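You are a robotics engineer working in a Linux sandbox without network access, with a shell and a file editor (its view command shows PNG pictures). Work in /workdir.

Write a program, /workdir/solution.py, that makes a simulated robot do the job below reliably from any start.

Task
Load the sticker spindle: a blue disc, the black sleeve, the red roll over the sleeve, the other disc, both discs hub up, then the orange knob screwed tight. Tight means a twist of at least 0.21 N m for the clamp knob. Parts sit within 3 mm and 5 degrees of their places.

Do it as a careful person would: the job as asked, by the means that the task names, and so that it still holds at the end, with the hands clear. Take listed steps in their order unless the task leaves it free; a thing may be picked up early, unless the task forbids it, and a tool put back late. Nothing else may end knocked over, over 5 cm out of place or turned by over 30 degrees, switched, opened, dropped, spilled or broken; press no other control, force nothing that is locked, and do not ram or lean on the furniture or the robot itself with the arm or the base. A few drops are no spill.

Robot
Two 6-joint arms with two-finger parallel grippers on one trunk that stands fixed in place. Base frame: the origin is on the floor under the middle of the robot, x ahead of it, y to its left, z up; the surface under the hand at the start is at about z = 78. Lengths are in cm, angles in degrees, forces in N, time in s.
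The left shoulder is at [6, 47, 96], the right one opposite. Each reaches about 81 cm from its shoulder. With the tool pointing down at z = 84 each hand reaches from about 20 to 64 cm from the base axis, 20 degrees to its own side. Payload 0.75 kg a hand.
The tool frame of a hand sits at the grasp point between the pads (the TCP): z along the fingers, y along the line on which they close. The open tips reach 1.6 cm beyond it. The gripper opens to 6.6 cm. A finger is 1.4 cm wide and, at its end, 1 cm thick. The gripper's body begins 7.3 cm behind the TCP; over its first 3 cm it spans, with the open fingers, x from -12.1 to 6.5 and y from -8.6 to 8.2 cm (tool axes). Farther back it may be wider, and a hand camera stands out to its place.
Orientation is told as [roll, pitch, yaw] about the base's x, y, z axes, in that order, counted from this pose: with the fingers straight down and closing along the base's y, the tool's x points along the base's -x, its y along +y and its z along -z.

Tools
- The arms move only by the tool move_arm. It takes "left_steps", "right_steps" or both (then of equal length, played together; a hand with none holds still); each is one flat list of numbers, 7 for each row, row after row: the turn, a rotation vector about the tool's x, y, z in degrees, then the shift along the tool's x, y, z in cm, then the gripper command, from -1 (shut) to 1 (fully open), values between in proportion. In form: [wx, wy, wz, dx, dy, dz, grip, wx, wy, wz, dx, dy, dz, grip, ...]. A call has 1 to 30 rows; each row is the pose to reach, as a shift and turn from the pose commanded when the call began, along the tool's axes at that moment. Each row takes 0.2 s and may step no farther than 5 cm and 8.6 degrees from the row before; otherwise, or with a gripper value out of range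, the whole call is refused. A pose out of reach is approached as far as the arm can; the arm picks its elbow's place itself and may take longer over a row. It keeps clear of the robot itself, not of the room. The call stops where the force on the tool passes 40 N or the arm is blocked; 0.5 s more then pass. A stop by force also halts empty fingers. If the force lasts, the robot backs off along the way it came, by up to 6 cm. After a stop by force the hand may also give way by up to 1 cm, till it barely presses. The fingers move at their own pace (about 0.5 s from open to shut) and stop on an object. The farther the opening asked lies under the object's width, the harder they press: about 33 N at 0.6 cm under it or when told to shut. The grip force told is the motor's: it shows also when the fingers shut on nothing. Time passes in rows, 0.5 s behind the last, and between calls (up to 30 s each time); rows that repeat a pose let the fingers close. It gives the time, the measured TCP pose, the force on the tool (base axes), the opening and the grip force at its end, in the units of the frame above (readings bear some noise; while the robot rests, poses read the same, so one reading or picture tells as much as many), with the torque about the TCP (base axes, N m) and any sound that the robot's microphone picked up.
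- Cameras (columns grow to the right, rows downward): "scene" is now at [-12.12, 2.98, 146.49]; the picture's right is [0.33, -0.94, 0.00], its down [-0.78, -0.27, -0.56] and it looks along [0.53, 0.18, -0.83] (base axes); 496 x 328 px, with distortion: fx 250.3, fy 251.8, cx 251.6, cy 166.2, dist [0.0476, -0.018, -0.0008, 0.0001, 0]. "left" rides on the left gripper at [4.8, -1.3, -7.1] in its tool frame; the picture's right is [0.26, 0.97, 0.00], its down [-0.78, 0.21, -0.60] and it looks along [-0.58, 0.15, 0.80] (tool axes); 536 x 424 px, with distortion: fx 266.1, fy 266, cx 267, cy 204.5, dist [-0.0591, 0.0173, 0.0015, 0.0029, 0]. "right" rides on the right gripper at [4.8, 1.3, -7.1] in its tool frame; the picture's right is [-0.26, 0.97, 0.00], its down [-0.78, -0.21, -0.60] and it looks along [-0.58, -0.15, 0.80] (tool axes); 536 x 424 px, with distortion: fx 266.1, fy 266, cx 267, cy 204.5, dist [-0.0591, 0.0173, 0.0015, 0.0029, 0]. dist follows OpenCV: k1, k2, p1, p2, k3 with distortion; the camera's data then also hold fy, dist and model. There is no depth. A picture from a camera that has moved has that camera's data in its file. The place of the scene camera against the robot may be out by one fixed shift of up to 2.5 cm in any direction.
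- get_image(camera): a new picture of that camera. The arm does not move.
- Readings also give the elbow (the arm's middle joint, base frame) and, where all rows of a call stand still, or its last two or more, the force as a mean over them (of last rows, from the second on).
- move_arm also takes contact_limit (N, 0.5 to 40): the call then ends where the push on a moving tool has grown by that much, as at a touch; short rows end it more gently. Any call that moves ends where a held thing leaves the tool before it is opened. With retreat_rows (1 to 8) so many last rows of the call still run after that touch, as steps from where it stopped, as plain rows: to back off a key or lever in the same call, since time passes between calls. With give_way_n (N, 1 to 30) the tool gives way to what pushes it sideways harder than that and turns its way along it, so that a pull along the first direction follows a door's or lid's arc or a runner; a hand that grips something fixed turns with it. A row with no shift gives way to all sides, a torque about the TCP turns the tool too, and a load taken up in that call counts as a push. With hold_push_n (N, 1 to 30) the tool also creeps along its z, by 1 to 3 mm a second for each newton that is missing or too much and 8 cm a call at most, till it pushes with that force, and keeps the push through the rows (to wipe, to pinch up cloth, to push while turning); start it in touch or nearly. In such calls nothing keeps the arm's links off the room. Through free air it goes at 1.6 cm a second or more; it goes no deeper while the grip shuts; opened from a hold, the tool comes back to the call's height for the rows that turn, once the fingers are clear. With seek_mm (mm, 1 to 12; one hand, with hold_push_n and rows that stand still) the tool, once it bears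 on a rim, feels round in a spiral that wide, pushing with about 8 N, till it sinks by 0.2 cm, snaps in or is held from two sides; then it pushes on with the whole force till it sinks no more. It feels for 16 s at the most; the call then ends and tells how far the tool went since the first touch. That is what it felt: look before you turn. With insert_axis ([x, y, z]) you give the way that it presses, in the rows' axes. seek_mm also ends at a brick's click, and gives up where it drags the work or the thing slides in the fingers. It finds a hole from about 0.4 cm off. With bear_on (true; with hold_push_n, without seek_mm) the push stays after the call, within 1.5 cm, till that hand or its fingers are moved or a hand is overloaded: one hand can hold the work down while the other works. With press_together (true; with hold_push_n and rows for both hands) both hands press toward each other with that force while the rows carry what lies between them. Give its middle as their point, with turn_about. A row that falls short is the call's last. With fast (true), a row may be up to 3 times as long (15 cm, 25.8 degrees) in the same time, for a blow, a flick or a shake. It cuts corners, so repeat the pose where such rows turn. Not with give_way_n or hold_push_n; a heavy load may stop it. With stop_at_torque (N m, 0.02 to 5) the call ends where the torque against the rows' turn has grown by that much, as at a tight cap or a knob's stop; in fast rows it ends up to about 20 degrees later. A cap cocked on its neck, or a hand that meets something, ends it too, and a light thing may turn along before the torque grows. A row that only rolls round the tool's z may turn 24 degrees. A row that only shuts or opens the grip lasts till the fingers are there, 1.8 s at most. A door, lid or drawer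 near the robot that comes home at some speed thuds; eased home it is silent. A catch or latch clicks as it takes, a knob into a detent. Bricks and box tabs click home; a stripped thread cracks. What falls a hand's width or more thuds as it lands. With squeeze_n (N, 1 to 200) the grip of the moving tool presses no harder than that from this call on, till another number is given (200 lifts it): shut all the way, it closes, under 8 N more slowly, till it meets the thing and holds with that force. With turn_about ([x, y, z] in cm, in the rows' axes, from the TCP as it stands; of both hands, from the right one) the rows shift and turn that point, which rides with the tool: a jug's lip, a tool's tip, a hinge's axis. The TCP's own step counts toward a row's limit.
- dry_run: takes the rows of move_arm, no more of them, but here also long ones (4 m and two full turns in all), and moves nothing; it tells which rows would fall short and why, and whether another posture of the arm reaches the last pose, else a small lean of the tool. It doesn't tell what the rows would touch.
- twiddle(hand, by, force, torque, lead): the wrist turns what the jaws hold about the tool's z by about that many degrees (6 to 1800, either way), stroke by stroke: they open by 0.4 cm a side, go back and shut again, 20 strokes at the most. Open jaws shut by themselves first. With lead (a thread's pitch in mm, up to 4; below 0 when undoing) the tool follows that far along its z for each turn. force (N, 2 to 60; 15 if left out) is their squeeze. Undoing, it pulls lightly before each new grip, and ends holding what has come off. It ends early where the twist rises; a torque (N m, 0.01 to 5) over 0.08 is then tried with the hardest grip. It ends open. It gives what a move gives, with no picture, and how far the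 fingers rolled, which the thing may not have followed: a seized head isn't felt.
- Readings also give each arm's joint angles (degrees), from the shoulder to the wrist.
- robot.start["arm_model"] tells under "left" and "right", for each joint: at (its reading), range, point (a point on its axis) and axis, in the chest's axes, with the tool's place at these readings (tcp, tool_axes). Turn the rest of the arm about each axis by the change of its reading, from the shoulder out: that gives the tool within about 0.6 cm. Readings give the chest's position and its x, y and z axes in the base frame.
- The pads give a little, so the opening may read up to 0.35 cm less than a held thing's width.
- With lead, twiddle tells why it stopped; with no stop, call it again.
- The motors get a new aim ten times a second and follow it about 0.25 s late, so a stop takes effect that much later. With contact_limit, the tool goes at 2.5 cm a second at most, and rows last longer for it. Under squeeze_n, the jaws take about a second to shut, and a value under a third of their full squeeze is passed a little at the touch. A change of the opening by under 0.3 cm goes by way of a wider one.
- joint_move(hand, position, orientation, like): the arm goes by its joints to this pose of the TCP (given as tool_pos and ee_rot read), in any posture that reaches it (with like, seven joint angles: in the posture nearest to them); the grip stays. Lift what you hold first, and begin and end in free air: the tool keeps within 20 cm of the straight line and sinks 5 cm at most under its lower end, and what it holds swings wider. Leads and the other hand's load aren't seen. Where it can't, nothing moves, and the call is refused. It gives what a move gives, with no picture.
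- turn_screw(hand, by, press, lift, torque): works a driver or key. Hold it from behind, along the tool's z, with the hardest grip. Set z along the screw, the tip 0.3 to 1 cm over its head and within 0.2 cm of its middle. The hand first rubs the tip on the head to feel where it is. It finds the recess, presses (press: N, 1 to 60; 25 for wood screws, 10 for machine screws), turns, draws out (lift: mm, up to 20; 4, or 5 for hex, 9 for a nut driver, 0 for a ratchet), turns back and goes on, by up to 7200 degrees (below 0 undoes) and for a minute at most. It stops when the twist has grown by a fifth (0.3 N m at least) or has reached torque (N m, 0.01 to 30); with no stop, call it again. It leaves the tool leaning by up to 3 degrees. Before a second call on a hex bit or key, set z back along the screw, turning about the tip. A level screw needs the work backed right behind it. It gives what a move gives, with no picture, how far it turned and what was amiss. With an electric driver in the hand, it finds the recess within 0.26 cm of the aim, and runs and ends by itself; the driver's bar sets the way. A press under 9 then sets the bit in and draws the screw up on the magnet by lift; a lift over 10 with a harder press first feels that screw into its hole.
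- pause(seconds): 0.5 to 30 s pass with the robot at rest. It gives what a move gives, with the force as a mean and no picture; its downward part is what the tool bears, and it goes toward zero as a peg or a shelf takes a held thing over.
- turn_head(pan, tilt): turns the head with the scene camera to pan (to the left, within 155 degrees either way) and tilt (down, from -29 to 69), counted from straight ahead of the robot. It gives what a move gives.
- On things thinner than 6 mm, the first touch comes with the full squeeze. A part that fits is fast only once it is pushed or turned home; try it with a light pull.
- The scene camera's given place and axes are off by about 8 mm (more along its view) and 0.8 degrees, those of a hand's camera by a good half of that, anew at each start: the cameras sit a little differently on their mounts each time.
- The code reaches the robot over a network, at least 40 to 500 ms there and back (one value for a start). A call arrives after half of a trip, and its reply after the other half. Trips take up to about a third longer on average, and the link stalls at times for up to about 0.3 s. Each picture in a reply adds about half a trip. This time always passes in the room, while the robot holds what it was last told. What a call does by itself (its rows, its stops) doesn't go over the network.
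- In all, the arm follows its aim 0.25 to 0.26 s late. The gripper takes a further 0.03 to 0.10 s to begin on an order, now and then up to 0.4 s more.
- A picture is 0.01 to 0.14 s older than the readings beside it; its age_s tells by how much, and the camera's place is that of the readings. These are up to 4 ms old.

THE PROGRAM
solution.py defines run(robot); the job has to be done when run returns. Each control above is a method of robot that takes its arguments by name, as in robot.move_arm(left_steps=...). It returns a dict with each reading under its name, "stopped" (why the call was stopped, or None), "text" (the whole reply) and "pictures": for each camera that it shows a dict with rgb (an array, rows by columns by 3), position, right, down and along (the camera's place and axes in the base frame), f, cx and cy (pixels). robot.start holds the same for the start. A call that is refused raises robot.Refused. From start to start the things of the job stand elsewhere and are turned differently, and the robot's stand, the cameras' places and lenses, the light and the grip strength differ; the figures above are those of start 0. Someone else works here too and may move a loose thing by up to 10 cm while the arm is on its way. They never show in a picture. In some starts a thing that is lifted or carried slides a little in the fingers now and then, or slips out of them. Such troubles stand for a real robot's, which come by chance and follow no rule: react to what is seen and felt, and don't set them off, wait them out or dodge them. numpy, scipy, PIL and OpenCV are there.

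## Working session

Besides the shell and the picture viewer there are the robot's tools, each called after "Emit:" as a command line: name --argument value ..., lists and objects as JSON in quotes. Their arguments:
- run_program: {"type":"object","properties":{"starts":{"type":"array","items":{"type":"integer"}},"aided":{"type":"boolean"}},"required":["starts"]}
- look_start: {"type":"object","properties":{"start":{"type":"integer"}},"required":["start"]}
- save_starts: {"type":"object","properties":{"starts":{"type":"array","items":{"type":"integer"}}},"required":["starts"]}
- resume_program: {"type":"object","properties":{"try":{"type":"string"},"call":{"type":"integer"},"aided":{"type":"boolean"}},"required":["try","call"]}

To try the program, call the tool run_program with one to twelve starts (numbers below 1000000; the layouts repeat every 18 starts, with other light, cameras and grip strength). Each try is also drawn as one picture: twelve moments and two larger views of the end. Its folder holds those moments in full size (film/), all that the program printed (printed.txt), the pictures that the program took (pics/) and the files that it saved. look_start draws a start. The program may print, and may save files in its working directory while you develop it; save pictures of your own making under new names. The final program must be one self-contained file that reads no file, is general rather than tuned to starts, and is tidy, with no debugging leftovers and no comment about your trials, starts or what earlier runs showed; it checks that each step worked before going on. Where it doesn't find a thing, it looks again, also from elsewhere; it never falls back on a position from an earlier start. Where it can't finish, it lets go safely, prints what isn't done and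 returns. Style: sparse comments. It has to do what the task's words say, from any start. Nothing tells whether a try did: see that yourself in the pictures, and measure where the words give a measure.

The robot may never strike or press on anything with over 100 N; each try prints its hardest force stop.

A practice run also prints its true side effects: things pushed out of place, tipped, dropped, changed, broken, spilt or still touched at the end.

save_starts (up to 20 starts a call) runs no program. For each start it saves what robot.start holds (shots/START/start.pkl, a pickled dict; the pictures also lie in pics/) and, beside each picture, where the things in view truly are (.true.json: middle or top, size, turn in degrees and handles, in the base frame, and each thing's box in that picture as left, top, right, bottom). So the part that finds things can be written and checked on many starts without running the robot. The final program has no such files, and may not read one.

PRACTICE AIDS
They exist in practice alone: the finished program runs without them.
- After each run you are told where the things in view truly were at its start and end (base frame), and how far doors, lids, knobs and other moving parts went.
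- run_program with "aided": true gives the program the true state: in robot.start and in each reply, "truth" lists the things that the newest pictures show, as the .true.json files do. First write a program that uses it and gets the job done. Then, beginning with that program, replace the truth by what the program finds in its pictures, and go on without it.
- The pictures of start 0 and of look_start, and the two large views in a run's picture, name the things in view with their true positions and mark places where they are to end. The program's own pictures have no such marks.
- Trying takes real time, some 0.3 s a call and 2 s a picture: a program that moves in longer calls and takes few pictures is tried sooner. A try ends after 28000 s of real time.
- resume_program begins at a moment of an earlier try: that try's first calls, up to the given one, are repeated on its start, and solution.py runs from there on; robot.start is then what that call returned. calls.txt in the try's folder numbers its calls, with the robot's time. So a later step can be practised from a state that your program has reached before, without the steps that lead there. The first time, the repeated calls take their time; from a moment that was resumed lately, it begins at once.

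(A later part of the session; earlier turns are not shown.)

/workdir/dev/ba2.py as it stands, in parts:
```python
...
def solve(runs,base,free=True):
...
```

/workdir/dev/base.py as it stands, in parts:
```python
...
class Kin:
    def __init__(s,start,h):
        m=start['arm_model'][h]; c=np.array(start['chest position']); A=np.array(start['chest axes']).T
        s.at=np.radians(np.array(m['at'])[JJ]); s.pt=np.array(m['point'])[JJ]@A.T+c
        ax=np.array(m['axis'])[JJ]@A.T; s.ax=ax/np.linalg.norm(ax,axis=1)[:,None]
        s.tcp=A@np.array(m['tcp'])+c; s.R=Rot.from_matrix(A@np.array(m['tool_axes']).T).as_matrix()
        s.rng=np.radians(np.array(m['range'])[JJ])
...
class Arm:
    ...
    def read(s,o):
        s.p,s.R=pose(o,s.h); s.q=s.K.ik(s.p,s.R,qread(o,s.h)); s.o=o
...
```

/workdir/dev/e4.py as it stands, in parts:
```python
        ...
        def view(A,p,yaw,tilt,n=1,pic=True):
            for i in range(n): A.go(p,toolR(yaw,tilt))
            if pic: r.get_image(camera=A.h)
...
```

View /workdir/dev/z.png

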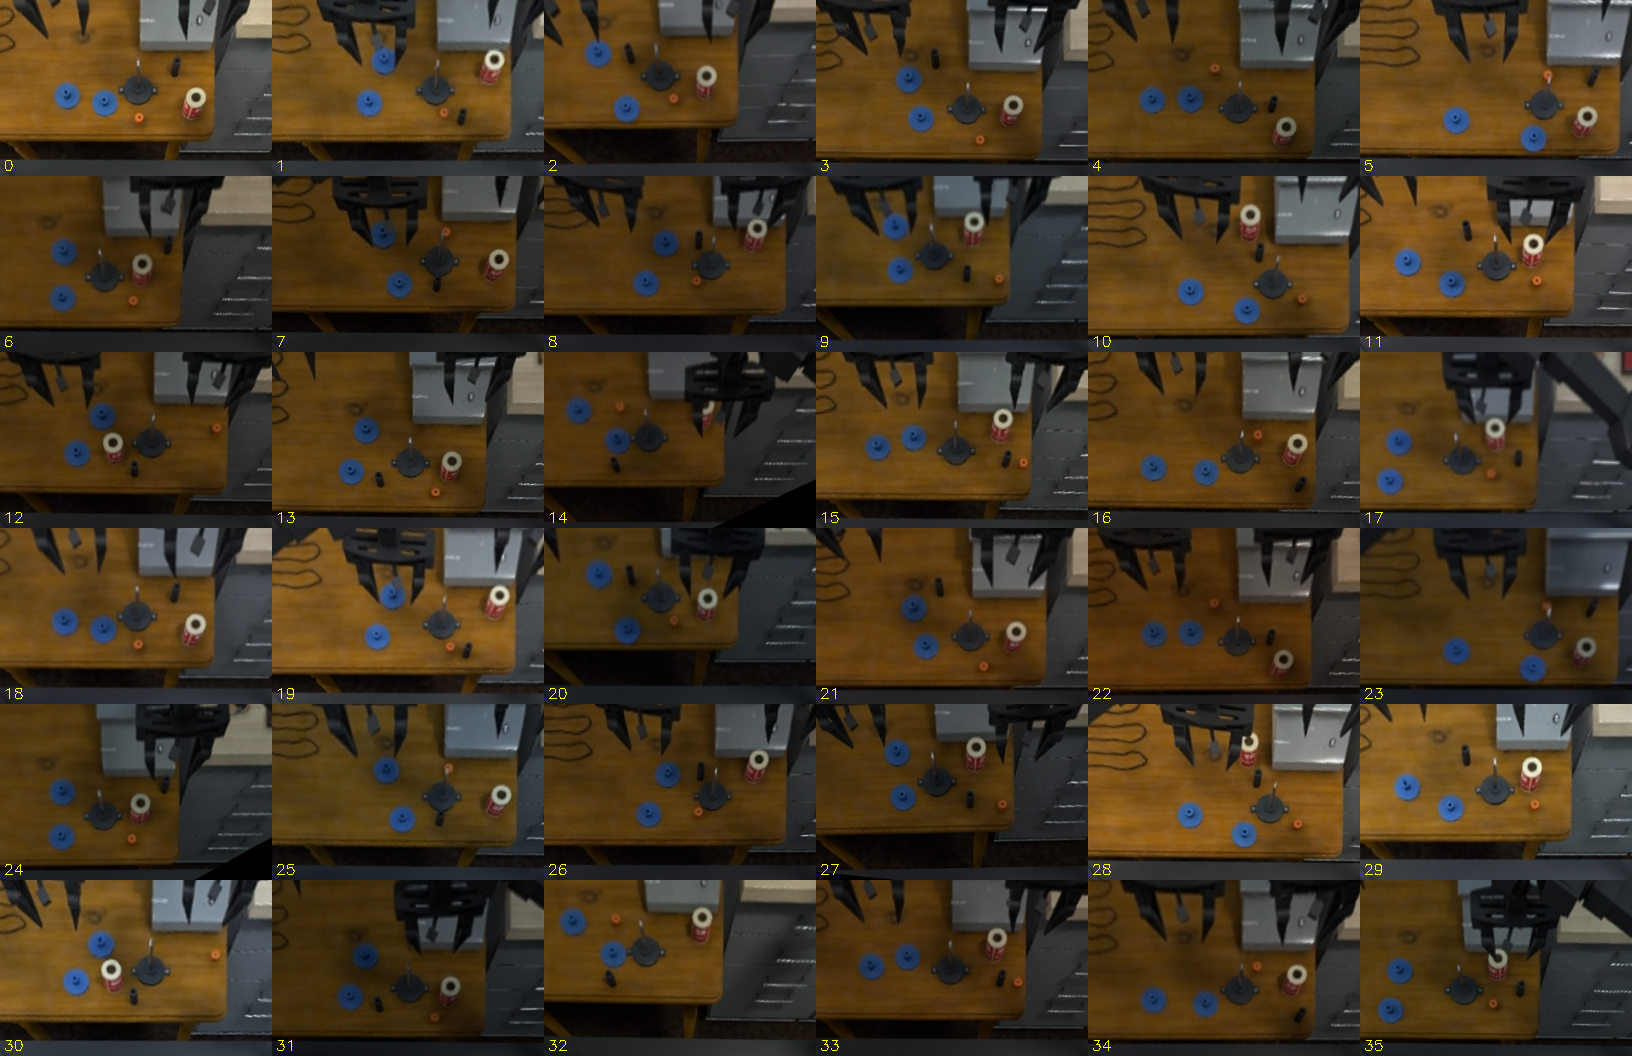

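```bash
mkdir -p /workdir/src; cd /workdir; cat > src/a_geom.py <<'E'
"""Loads the sticker spindle: disc, sleeve, roll, disc, knob.

The arms read their own pose only roughly, so every hand picture also refines a model of each
arm's joint offsets and camera mount. Lengths are in cm, angles in radians unless stated.
"""
import cv2
import numpy as np
from scipy.ndimage import map_coordinates
from scipy.spatial.transform import Rotation

HANDS = ('left', 'right')
JOINTS = [0, 1, 3, 4, 5, 6]
UP = np.array([0., 0., 1.])
DOWNWARD = np.diag([-1., 1., -1.])
TABLE = 78.
DEG = np.pi / 180


class Trouble(Exception):
    """A step did not work."""


def turn(vector):
    return cv2.Rodrigues(np.asarray(vector, float))[0]


def turn_vector(matrix):
    return Rotation.from_matrix(matrix).as_rotvec()


def skew(v):
    return np.array([[0, -v[2], v[1]], [v[2], 0, -v[0]], [-v[1], v[0], 0.]])


def unit(v):
    return v / np.linalg.norm(v, axis=-1, keepdims=True)


def norm(v):
    return float(np.linalg.norm(v))


def ramp(x, zero, one):
    return np.clip((x - zero) / (one - zero), 0, 1)


def align(a, b):
    """The least turn that takes direction a to direction b."""
    axis = np.cross(a, b)
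    if norm(axis) < 1e-9:
        return np.eye(3) if a @ b > 0 else np.diag([1., -1., -1.])
    return turn(unit(axis) * np.arctan2(norm(axis), a @ b))


def tool_axes(yaw, lean=0.):
    """Fingers down and closing level; a positive lean points them toward the yaw's heading."""
    return turn([0, 0, yaw]) @ turn([0, -lean, 0]) @ DOWNWARD


def tool_reading(reply, hand):
    axes = Rotation.from_euler('xyz', reply[hand + '_ee_rot'], degrees=True).as_matrix() @ DOWNWARD
    return np.array(reply[hand + '_tool_pos'], float), axes


class Chain:
    """Kinematics of one arm."""

    def __init__(self, start, hand):
        model = start['arm_model'][hand]
        origin, chest = np.array(start['chest position']), np.array(start['chest axes']).T
        self.zero = np.array(model['at'])[JOINTS] * DEG
        self.limits = np.array(model['range'])[JOINTS] * DEG
        self.points = np.array(model['point'])[JOINTS] @ chest.T + origin
        self.axes = unit(np.array(model['axis'])[JOINTS] @ chest.T)
        self.tcp = chest @ model['tcp'] + origin
        self.tool = turn(turn_vector(chest @ np.array(model['tool_axes']).T))
        self.shoulder = self.points[1]
        self.hand_length = norm(self.points[4] - self.tcp)
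        self.span = norm(self.points[2] - self.shoulder) + norm(self.points[4] - self.points[2])

    def forward(self, q):
        R, t, points, axes = np.eye(3), np.zeros(3), [], []
        for axis, point, angle in zip(self.axes, self.points, q - self.zero):
            points.append(R @ point + t)
            axes.append(R @ axis)
            step = turn(axis * angle)
            t, R = t + R @ (point - step @ point), R @ step
        p, axes = R @ self.tcp + t, np.array(axes)
        return p, R @ self.tool, np.vstack([np.cross(axes, p - np.array(points)).T, axes.T])

    def inverse(self, p, R, q):
        for _ in range(40):
            p_now, R_now, J = self.forward(q)
            error = np.r_[p - p_now, turn_vector(R @ R_now.T)]
            if np.abs(error).max() < 1e-5:
                break
            step = np.linalg.solve(J.T @ J + 1e-7 * np.eye(6), J.T @ error)
            q = q + step * min(1, .3 / np.abs(step).max())
        return q

    def slack(self, p, R):
        """How much farther the wrist could get from the shoulder."""
        return self.span - 1.1 - norm(p - self.hand_length * R[:, 2] - self.shoulder)

    def heading(self, p):
        return np.arctan2(p[1] - self.shoulder[1], p[0] - self.shoulder[0])
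E
cat > src/b_vision.py <<'E'


# ---------------------------------------------------------------- pictures

WOOD = np.array([130., 88., 20.])
BLUE, COOL, ORANGE = (-1, 0, 1), (-.15, 0, 1), (1, -1.4, 0)
LIGHT, DARK, CREAM, BRASS = (.33, .34, .33), (-.5, -.4, -.1), (0, .5, .5), (-.6, 1, 0)

# solid: cylinders (radius, bottom, top); edges: (which part of a circle, radius, height, contrast)
SHAPES = {
    'disc': dict(solid=[(4., 0, .4), (1.2, 0, 1.8)],
                 edges=[('far', 4., .4, BLUE), ('near', 4., 0, BLUE), ('all', .53, 1.8, DARK),
                        ('near', 1.2, 1.8, LIGHT)]),
    'sleeve': dict(solid=[(1.2, 0, 4.4)],
                   edges=[('far', 1.19, 4.4, DARK), ('near', 1.19, 0, DARK),
                          ('side', 1.19, (.2, 4.2), DARK), ('all', .52, 4.4, DARK)]),
    'roll': dict(solid=[(2.8, 0, 5.6)], edges=[('all', 2.8, 5.6, CREAM), ('all', 1.41, 5.6, DARK)]),
    'knob': dict(solid=[(1.35, .65, 1.8)],
                 edges=[('far', 1.35, 1.8, ORANGE), ('near', 1.35, .65, ORANGE), ('all', .46, 1.8, BRASS)]),
    'spindle': dict(solid=[(4.4, 0, .85), (.5, 0, 10.75)],
                    edges=[('far', 4.4, .85, COOL), ('near', 4.4, 0, COOL), ('near', 1.79, 1.35, LIGHT)]),
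}


def radius(kind):
    return SHAPES[kind]['solid'][0][0]


def height(kind):
    return SHAPES[kind]['solid'][-1][2]


def finger_corners(gap, side):
    corners = np.array([(1.05, -.06, 1.7), (-.15, -.06, 1.7), (1.05, .35, 1.7), (-.15, .35, 1.7),
                        (-2.5, .55, -5), (2.15, .55, -4), (2.25, 2.75, -4), (-2.5, 2.75, -5)])
    return (corners + [0, gap / 2, 0]) * [1, side, 1]


def block_corners(gap, side):
    return np.array([(x, side * (gap / 2 + y), z) for x in (-2.5, 2.4) for y in (-.1, 4.) for z in (-4.1, -6.)])


class View:
    """One picture, its colours scaled so that the table's wood always looks the same."""

    def __init__(self, picture):
        self.p = np.array(picture['position'], float)
        self.R = turn(turn_vector(np.array([picture['right'], picture['down'], picture['along']], float).T))
        self.focal = np.array([picture['f'], picture.get('fy', picture['f'])])
        self.centre = np.array([picture['cx'], picture['cy']])
        self.dist = picture.get('dist', [0] * 5)
        self.raw = np.asarray(picture['rgb'], np.float32)[..., :3]
        self.size = np.array(self.raw.shape[1::-1])
        self.blind = np.zeros(self.raw.shape[:2], np.uint8)
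        self.maps = {}
        r, g, b = self.raw[::3, ::3].reshape(-1, 3).T
        wood = (r > 1.15 * g) & (r < 2. * g) & (b < .5 * g) & (g > 18)
        gain = WOOD[:2] / [np.median(r[wood]), np.median(g[wood])] if wood.sum() > 300 else np.ones(2)
        self.rgb = self.raw * np.float32([gain[0], gain[1], gain[1]])

    def pixels(self, X):
        """Pixels of points given in the camera's own axes."""
        z = np.maximum(X[..., 2], .05)
        x, y = np.clip(X[..., 0] / z, -2.5, 2.5), np.clip(X[..., 1] / z, -2.5, 2.5)
        k1, k2, p1, p2, k3 = self.dist
        r2 = np.minimum(x * x + y * y, 2.2)
        scale = 1 + r2 * (k1 + r2 * (k2 + r2 * k3))
        return np.stack([x * scale + 2 * p1 * x * y + p2 * (r2 + 2 * x * x),
                         y * scale + 2 * p2 * x * y + p1 * (r2 + 2 * y * y)], -1) * self.focal + self.centre

    def project(self, X):
        return self.pixels((X - self.p) @ self.R)

    def cells(self, uv):
        ij = np.clip(np.rint(uv).astype(int), 0, self.size - 1)
        return ij[..., 1], ij[..., 0]

    def shows(self, uv):
        return ((uv > 3) & (uv < self.size - 4)).all(-1) & (self.blind[self.cells(uv)] == 0)

    def mask(self, points):
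        hull = cv2.convexHull(np.rint(self.project(points)).astype(np.int32))
        cv2.fillConvexPoly(self.blind, hull, 1)

    def colour(self, name):
        """How much each pixel looks like the named colour, from 0 to 1."""
        if not self.maps:
            r, g, b = cv2.GaussianBlur(self.rgb, (0, 0), .7).transpose(2, 0, 1) + 6
            warm, cool = r / g, b / g
            neutral = ramp(cool, .5, .75) * ramp(b / r, 1.85, 1.45) * ramp(warm, 1.45, 1.25)
            self.maps = dict(
                wood=ramp(cool, .62, .45) * ramp(warm, 1.1, 1.25) * ramp(warm, 1.9, 1.7) * ramp(g, 28, 45),
                blue=ramp(b / r, 1.45, 2.) * ramp(b, 45, 80),
                orange=ramp(warm, 1.58, 1.85) * ramp(r, 110, 165) * ramp(g, 50, 75),
                red=ramp(warm, 1.7, 2.3) * ramp(cool, .55, .8),
                cream=ramp(g, 115, 150) * ramp(cool, .5, .65) * ramp(cool, 1.15, 1.) * ramp(warm, 1.4, 1.25),
                grey=neutral * ramp(g, 135, 105) * ramp(g, 22, 38),
                black=ramp(g, 68, 50) * ramp(cool, .4, .65) * ramp(r, 90, 62),
                bright=ramp(g, 115, 150))
        return self.maps[name]


def ring(r, z, count):
    a = np.arange(count) * 2 * np.pi / count
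    return np.c_[r * np.cos(a), r * np.sin(a), np.full(count, z)]


def patches(kind, toward):
    """Where an upright thing has which colour, and where that colour has to end.

    toward: the level direction to the camera for each candidate place."""
    across = np.cross(UP, toward)

    def wall(r, angles, heights):
        return np.stack([r * np.cos(a) * toward + r * np.sin(a) * across + z * UP
                         for a in angles for z in heights], 1)

    if kind == 'disc':
        return [('blue', np.vstack([ring(2.4, .4, 8), ring(3.4, .4, 16)]))], [('blue', ring(4.7, .2, 16))]
    if kind == 'spindle':
        return ([('grey', np.vstack([ring(2.4, .8, 8), ring(3.7, .8, 16)]))],
                [('grey', ring(5.3, .4, 18)), ('black', ring(5.3, .4, 18))])
    if kind == 'knob':
        return [('orange', ring(.85, 1.7, 10))], [('orange', ring(2.2, 1.2, 12)), ('red', ring(2.2, 1.2, 12))]
    if kind == 'roll':
        return [('cream', ring(2.1, 5.6, 14))], [('cream', ring(3.6, 5.6, 14)), ('cream', ring(.6, 5.6, 4))]
    beside = wall(1.9, (-1.57, 1.57), (.5, 2.2, 4.))
    ends = np.concatenate([wall(2., (-.6, 0, .6), (0,)), wall(2., (2.5, 3.14, 3.8), (4.4,))], 1)
    body = np.concatenate([wall(.8, (-1.2, 0, 1.2), (.3, 1.6, 3., 4.4)), wall(.7, (2.4, 3.9), (4.4,))], 1)
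    return [('black', body)], [('black', beside), ('black', ends)]


def likeness(view, kind, places):
    """For each place, how well the picture fits an upright thing of that kind standing there."""
    inner, outer = patches(kind, unit((view.p - places) * [1, 1, 0] + 1e-6))
    score = np.ones(len(places))
    for groups, wanted in ((inner, True), (outer, False)):
        for colour, offsets in groups:
            uv = view.project(places[:, None] + offsets)
            shown = view.shows(uv)
            share = (view.colour(colour)[view.cells(uv)] * shown).sum(1) / np.maximum(shown.sum(1), 1)
            score *= (share if wanted else 1 - share) * ramp(shown.mean(1), .2, .6)
    if kind in ('sleeve', 'spindle'):
        uv = view.project(places[:, None] + ring(radius(kind) + 1.6, 0, 20))
        shown = view.shows(uv)
        score *= ramp((view.colour('wood')[view.cells(uv)] * shown).sum(1) / np.maximum(shown.sum(1), 1), .1, .5)
    return score


def candidates(view, kind, middle, reach, least=.3):
    """The best places for a thing within reach of a point, as (score, place), best first."""
    pitch = .25 if radius(kind) < 2 else .4
    line = np.arange(-reach, reach + pitch, pitch)
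    places = middle + np.stack(np.broadcast_arrays(line[:, None], line, 0.), -1).reshape(-1, 3)
    colour, offsets = patches(kind, np.array([[1., 0, 0]]))[0][0]
    probe = offsets.reshape(-1, 3)[::4] * ([0, 0, 1] if kind == 'sleeve' else 1)
    places = places[view.colour(colour)[view.cells(view.project(places[:, None] + probe))].mean(1) > .2]
    places = places[np.linalg.norm(places - middle, axis=1) <= reach]
    if not len(places):
        return []
    score, found = likeness(view, kind, places), []
    while len(found) < 4 and score.max() > least:
        best = score.argmax()
        apart = np.linalg.norm(places - places[best], axis=1)
        top = (apart < 1.) & (score > .93 * score[best])
        found.append((score[best], places[top].mean(0)))
        score[apart < 1.7 * radius(kind)] = 0
    return found
E
cat > dev/tdet.py <<'E'
import pickle,json,glob,time,sys
exec(open('/workdir/src/a_geom.py').read()+open('/workdir/src/b_vision.py').read())
np.set_printoptions(precision=2,suppress=True,linewidth=200)
NAMES={'guide disc':'disc','core sleeve':'sleeve','sticker roll':'roll','clamp knob':'knob'}
SP={0:(42.2,2.5),1:(42.2,-7.5),7:(42.2,-7.5),8:(42.2,-7.5),2:(47.2,7.5),9:(47.2,7.5),3:(37.2,-2.5),4:(37.2,-2.5),16:(37.2,-2.5),5:(37.2,-12.5),10:(37.2,-12.5),6:(37.2,12.5),17:(37.2,12.5),11:(42.2,2.5),15:(42.2,2.5),12:(42.2,-2.5),13:(37.2,2.5),14:(47.2,12.5)}
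def truth(n):
    T={}
    for f in glob.glob(f'/workdir/shots/{n%18}/pics/*.true.json')+glob.glob(f'/workdir/shots/{n%18+18}/pics/*.true.json'):
        for t in json.load(open(f))['things']:
            if t['name'] in NAMES: T[(NAMES[t['name']],tuple(t['centre'][:2]))]=1
    return list(T)+[('spindle',SP[n%18])]
if __name__=='__main__':
  for n in range(36):
    st=pickle.load(open(f'/workdir/shots/{n}/start.pkl','rb')); T=truth(n); t=time.time()
    v=View(st['pictures']['scene']); s=''
    for k in SHAPES:
        C=candidates(v,k,np.array([40,0,78.]),48,.1); s+=' | '+k[:2]
        for sc,p in C:
            d=min(norm(p[:2]-np.array(q)) for kk,q in T if kk==k)
            s+=' %.2f'%sc if d<3.5 else ' [%.2f %d,%d]'%(sc,p[0],p[1])
    print(n,s,'%.1f'%(time.time()-t))
E
python dev/tdet.py; python -c "
import pickle
p=pickle.load(open('/workdir/shots/3/start.pkl','rb'))['pictures']['left']
print({k:(v.tolist() if hasattr(v,'tolist') else v) for k,v in p.items() if k!='rgb'})"
```

```text
0  | di 0.95 0.83 | sl 0.89 [0.71 63,18] [0.54 59,31] 0.47 | ro 1.00 [0.42 83,9] [0.37 53,-11] [0.32 60,-17] | kn 0.80 [0.46 34,-12] | sp 0.82 [0.53 39,23] [0.48 37,12] [0.40 57,-2] 2.1
1  | di 0.85 0.84 | sl 0.85 [0.65 50,5] [0.56 52,18] [0.42 50,17] | ro 1.00 [0.37 84,2] [0.29 66,-28] [0.29 84,-3] | kn 0.63 [0.46 45,-22] [0.27 43,-23] [0.11 43,-21] | sp 0.79 [0.45 37,14] [0.44 57,-9] [0.32 54,4] 1.9
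2  | di 0.92 0.91 | sl 0.82 [0.67 61,28] [0.58 59,-6] [0.50 57,40] | ro 1.00 [0.31 77,-22] [0.30 77,-29] [0.29 65,-27] | kn 0.78 [0.14 40,-4] [0.12 36,6] | sp 0.79 [0.49 61,4] [0.40 35,19] [0.38 52,28] 2.3
3  | di 0.89 0.89 | sl 0.72 [0.71 53,17] 0.55 [0.45 43,-25] | ro 1.00 [0.41 86,0] [0.39 78,6] [0.33 77,25] | kn 0.74 | sp 0.80 [0.50 82,4] [0.45 32,12] [0.43 44,15] 2.4
4  | di 0.87 0.80 | sl 0.83 [0.55 61,18] [0.52 59,31] [0.42 43,-25] | ro 1.00 [0.46 87,0] [0.44 63,-40] [0.37 79,6] | kn 0.61 [0.23 27,-12] | sp 0.87 [0.60 37,24] [0.53 83,4] [0.48 38,12] 2.2
5  | di 0.94 0.91 | sl 0.88 [0.57 54,-1] [0.52 52,12] [0.48 50,11] | ro 1.00 [0.35 76,11] [0.32 80,-4] [0.28 78,-13] | kn 0.44 | sp 0.79 [0.56 47,-25] [0.39 52,-16] [0.39 31,14] 2.0
6  | di 0.76 0.74 | sl 0.73 0.49 [0.48 42,-12] [0.41 45,-12] | ro 1.00 [0.42 75,-19] [0.37 70,-26] [0.36 82,20] | kn 0.74 [0.21 36,1] | sp 0.84 [0.56 45,24] [0.54 31,25] [0.49 54,8] 2.1
7  | di 0.90 0.74 | sl 0.76 [0.62 49,1] [0.47 49,14] [0.42 51,-31] | ro 1.00 [0.42 86,1] [0.37 67,-36] [0.35 57,-36] | kn 0.60 [0.46 39,-22] [0.43 37,-24] [0.29 39,-25] | sp 0.75 [0.42 35,5] [0.39 58,-11] [0.39 50,10] 1.7
8  | di 0.88 0.87 | sl 0.73 [0.53 55,17] [0.52 49,-30] [0.45 54,-13] | ro 0.88 [0.37 83,1] [0.33 53,-20] [0.30 83,-4] | kn 0.77 [0.49 47,-21] [0.16 47,-18] [0.10 45,-19] | sp 0.83 [0.52 87,0] [0.51 84,15] [0.50 57,-11] 1.7
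9  | di 0.85 0.82 | sl 0.87 [0.69 54,14] [0.49 53,27] [0.43 49,-15] | ro 1.00 [0.31 85,15] [0.31 74,-23] [0.29 74,-28] | kn 0.82 [0.40 49,-4] [0.19 50,-2] | sp 0.78 [0.45 40,18] [0.40 59,4] [0.36 53,19] 1.8
10  | di 1.00 0.99 | sl 0.87 [0.63 51,3] [0.48 51,16] 0.48 | ro 1.00 [0.34 78,-3] [0.31 75,20] [0.30 79,16] | kn 0.47 [0.33 52,-7] [0.30 51,-3] [0.19 50,-5] | sp 0.83 [0.51 83,-5] [0.41 51,-16] [0.34 46,-26] 1.5
11  | di 0.98 0.96 | sl 0.86 [0.62 51,0] [0.59 64,27] [0.49 50,-14] | ro 1.00 [0.34 84,10] [0.33 53,-6] [0.31 69,-33] | kn 0.65 [0.37 42,-9] [0.25 42,-7] | sp 0.79 [0.38 55,0] [0.37 42,29] [0.36 35,16] 1.7
12  | di 0.96 0.88 | sl 0.88 [0.53 56,17] [0.52 54,16] [0.47 56,30] | ro 1.00 [0.47 53,-21] [0.41 58,-22] [0.36 84,5] | kn 0.79 [0.43 36,10] [0.16 35,8] | sp 0.84 [0.53 49,12] [0.48 37,20] [0.39 57,-6] 1.5
13  | di 0.94 0.94 | sl 0.79 [0.58 66,32] [0.49 43,-22] [0.45 64,31] | ro 1.00 [0.46 85,3] [0.38 77,9] [0.35 23,-31] | kn 0.81 [0.36 31,-8] 0.15 | sp 0.82 [0.49 78,23] [0.48 31,19] [0.48 81,8] 1.2
14  | di [0.72 41,21] [0.67 51,34] | sl 0.70 [0.62 44,-2] [0.50 32,22] [0.37 47,-3] | ro [0.47 48,-4] [0.43 56,-27] [0.42 59,-18] [0.34 56,-33] | kn [0.70 51,20] [0.63 47,-5] [0.17 49,-6] | sp [0.82 43,12] [0.60 51,33] [0.47 41,21] [0.39 58,8] 1.6
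15  | di [0.73 39,25] [0.72 42,14] | sl 0.73 [0.63 55,11] [0.51 54,24] [0.45 45,-22] | ro [1.00 44,-12] [0.36 79,8] [0.34 52,-32] [0.33 56,-25] | kn [0.67 34,-19] [0.45 43,-12] [0.25 43,-10] [0.17 41,-11] | sp 0.80 [0.62 42,14] [0.59 39,25] [0.57 54,-3] 1.8
16  | di 0.79 0.77 | sl 0.87 [0.64 58,9] [0.56 59,23] [0.46 44,-26] | ro 1.00 [0.42 87,0] [0.38 63,-40] [0.36 79,5] | kn 0.71 [0.29 36,-17] [0.16 35,-19] | sp 0.87 [0.52 31,8] [0.49 33,24] [0.45 52,-6] 1.7
17  | di 0.80 0.75 | sl 0.75 [0.53 38,-10] [0.42 47,10] [0.39 41,-11] | ro 1.00 [0.35 57,-34] [0.32 77,20] [0.31 84,15] | kn 0.69 [0.40 40,1] [0.20 39,3] [0.17 64,-38] | sp 0.80 [0.52 29,35] [0.51 41,32] [0.46 81,21] 1.8
18  | di 0.98 0.91 | sl 0.88 [0.78 59,13] [0.51 57,26] 0.45 | ro 1.00 [0.32 85,10] [0.30 69,-36] [0.28 56,-26] | kn 0.68 [0.47 34,-12] | sp 0.79 [0.38 58,-1] [0.37 38,12] [0.37 40,24] 1.5
19  | di 0.76 0.67 | sl 0.76 [0.62 47,0] [0.49 48,13] [0.44 46,12] | ro 1.00 [0.39 63,-39] [0.34 52,-37] [0.33 80,0] | kn 0.62 [0.50 43,-22] [0.30 42,-25] [0.11 41,-22] | sp 0.81 [0.52 35,11] [0.42 47,7] [0.42 54,-12] 1.7
20  | di 0.93 0.92 | sl 0.80 [0.70 51,0] [0.49 63,41] [0.48 50,-12] | ro 1.00 [0.35 62,-35] [0.30 65,-32] [0.30 64,-25] | kn 0.75 [0.36 42,-7] [0.15 41,-4] | sp 0.81 [0.41 54,27] [0.36 37,18] [0.32 58,2] 1.8
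21  | di 0.84 0.82 | sl 0.64 [0.63 63,25] [0.48 44,-27] 0.46 | ro 1.00 [0.40 86,0] [0.37 73,-33] [0.37 48,-21] | kn 0.77 | sp 0.87 [0.55 81,3] [0.54 32,10] [0.52 44,14] 1.9
22  | di 0.65 0.65 | sl 0.59 [0.55 53,28] [0.49 55,15] [0.44 42,-24] | ro 1.00 [0.40 57,-20] [0.39 75,6] [0.36 71,-35] | kn [0.34 45,5] | sp 0.85 [0.63 36,12] [0.63 36,24] [0.47 79,5] 1.9
23  | di 0.96 0.94 | sl 0.87 [0.69 50,0] [0.59 50,12] 0.44 | ro 1.00 [0.33 79,-3] [0.31 86,-10] [0.30 78,-9] | kn 0.26 | sp 0.78 [0.51 51,-16] [0.45 31,14] [0.41 47,-25] 2.0
24  | di 0.87 0.82 | sl 0.88 [0.59 47,-1] [0.49 41,-11] [0.45 39,-10] | ro 1.00 [0.42 76,21] [0.41 65,-18] [0.38 61,-26] | kn 0.83 [0.28 34,2] [0.28 63,-40] 0.14 | sp 0.80 [0.51 50,9] [0.50 41,25] [0.46 27,25] 2.1
25  | di 0.99 0.89 | sl 0.90 [0.61 56,5] [0.51 55,19] [0.43 53,19] | ro 1.00 [0.36 68,-36] [0.34 81,3] [0.31 67,-30] | kn [0.44 37,-22] 0.32 [0.27 35,-24] [0.16 36,-26] | sp 0.66 [0.54 48,9] [0.43 33,4] [0.37 56,-11] 1.8
26  | di 0.85 0.76 | sl 0.84 [0.60 55,7] [0.55 57,19] [0.46 57,6] | ro 0.84 [0.37 82,0] [0.31 82,-5] [0.30 77,22] | kn 0.78 [0.41 46,-20] [0.16 46,-17] [0.14 47,-22] | sp 0.78 [0.62 47,6] [0.48 86,-1] [0.48 35,12] 1.8
27  | di 0.98 0.93 | sl 0.92 [0.67 59,23] [0.63 53,-12] [0.50 57,34] | ro 1.00 [0.40 70,-30] [0.40 59,-32] [0.33 67,-34] | kn 0.87 [0.31 49,-6] [0.25 50,-3] | sp 0.80 [0.42 61,3] [0.42 54,19] [0.41 40,17] 2.1
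28  | di 0.93 0.86 | sl 0.81 [0.57 52,12] [0.55 50,0] [0.42 45,-34] | ro 0.86 [0.37 78,-3] [0.36 64,-35] [0.36 69,-33] | kn 0.49 [0.26 52,-4] [0.11 49,-4] | sp 0.87 [0.53 28,-3] [0.52 34,12] [0.40 52,-15] 1.9
29  | di 0.85 0.83 | sl 0.86 [0.78 69,24] [0.53 25,-11] [0.52 66,36] | ro 1.00 [0.35 85,11] [0.34 54,-16] [0.30 55,-5] | kn 0.78 [0.31 43,-7] 0.13 [0.12 43,-9] | sp 0.78 [0.54 36,16] [0.49 43,29] [0.39 57,-1] 1.8
30  | di 0.87 0.87 | sl 0.84 [0.82 57,20] [0.45 48,-25] [0.44 56,32] | ro 1.00 [0.35 83,6] [0.26 51,-33] [0.26 87,-3] | kn 0.63 [0.41 36,10] | sp 0.72 [0.47 37,20] [0.43 49,13] [0.38 87,5] 2.0
31  | di 0.92 0.82 | sl 0.77 [0.50 48,-12] [0.49 48,0] [0.45 43,-21] | ro 1.00 [0.38 77,9] [0.33 49,-44] [0.32 85,3] | kn 0.71 [0.15 32,-8] | sp 0.80 [0.54 45,15] [0.48 77,23] [0.46 81,8] 2.0
32  | di 0.86 0.84 | sl 0.74 [0.55 50,-11] [0.43 53,-11] [0.36 48,-10] | ro 0.98 [0.34 47,-43] [0.29 71,-8] [0.27 75,-11] | kn 0.79 [0.54 51,-4] [0.43 52,-6] [0.13 52,-3] | sp 0.87 [0.48 55,35] [0.36 63,9] [0.35 46,23] 1.9
33  | di 0.90 0.83 | sl [0.69 59,18] 0.64 [0.48 58,31] 0.46 | ro 1.00 [0.38 53,-15] [0.36 83,11] [0.33 54,-32] | kn 0.79 [0.53 45,-11] 0.13 [0.12 46,-13] | sp 0.82 [0.54 57,0] [0.51 42,27] [0.49 45,16] 2.2
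34  | di 0.78 0.74 | sl 0.76 [0.61 53,7] [0.53 53,22] [0.43 43,-25] | ro 1.00 [0.37 86,0] [0.36 47,-14] [0.34 29,-40] | kn 0.80 [0.46 34,-19] 0.16 [0.15 34,-17] | sp 0.87 [0.59 31,24] [0.53 30,8] [0.35 50,-5] 1.9
35  | di 0.89 0.81 | sl 0.88 [0.47 40,-11] [0.44 38,-10] [0.43 46,-8] | ro 0.93 [0.41 85,14] [0.37 77,19] [0.36 55,-23] | kn 0.89 [0.23 40,0] [0.15 40,3] | sp 0.80 [0.50 41,32] [0.43 81,19] [0.41 28,34] 2.3
{'position': [26.87, 14.8, 111.49], 'right': [-0.2536, 0.9673, 0.0108], 'down': [0.7806, 0.198, 0.5928], 'along': [0.5712, 0.1588, -0.8053], 'f': 266.1, 'cx': 267.0, 'cy': 204.5, 'fy': 266.0, 'dist': [-0.0591, 0.0173, 0.0015, 0.0029, 0.0], 'model': 'radial', 'age_s': 0.024}
```

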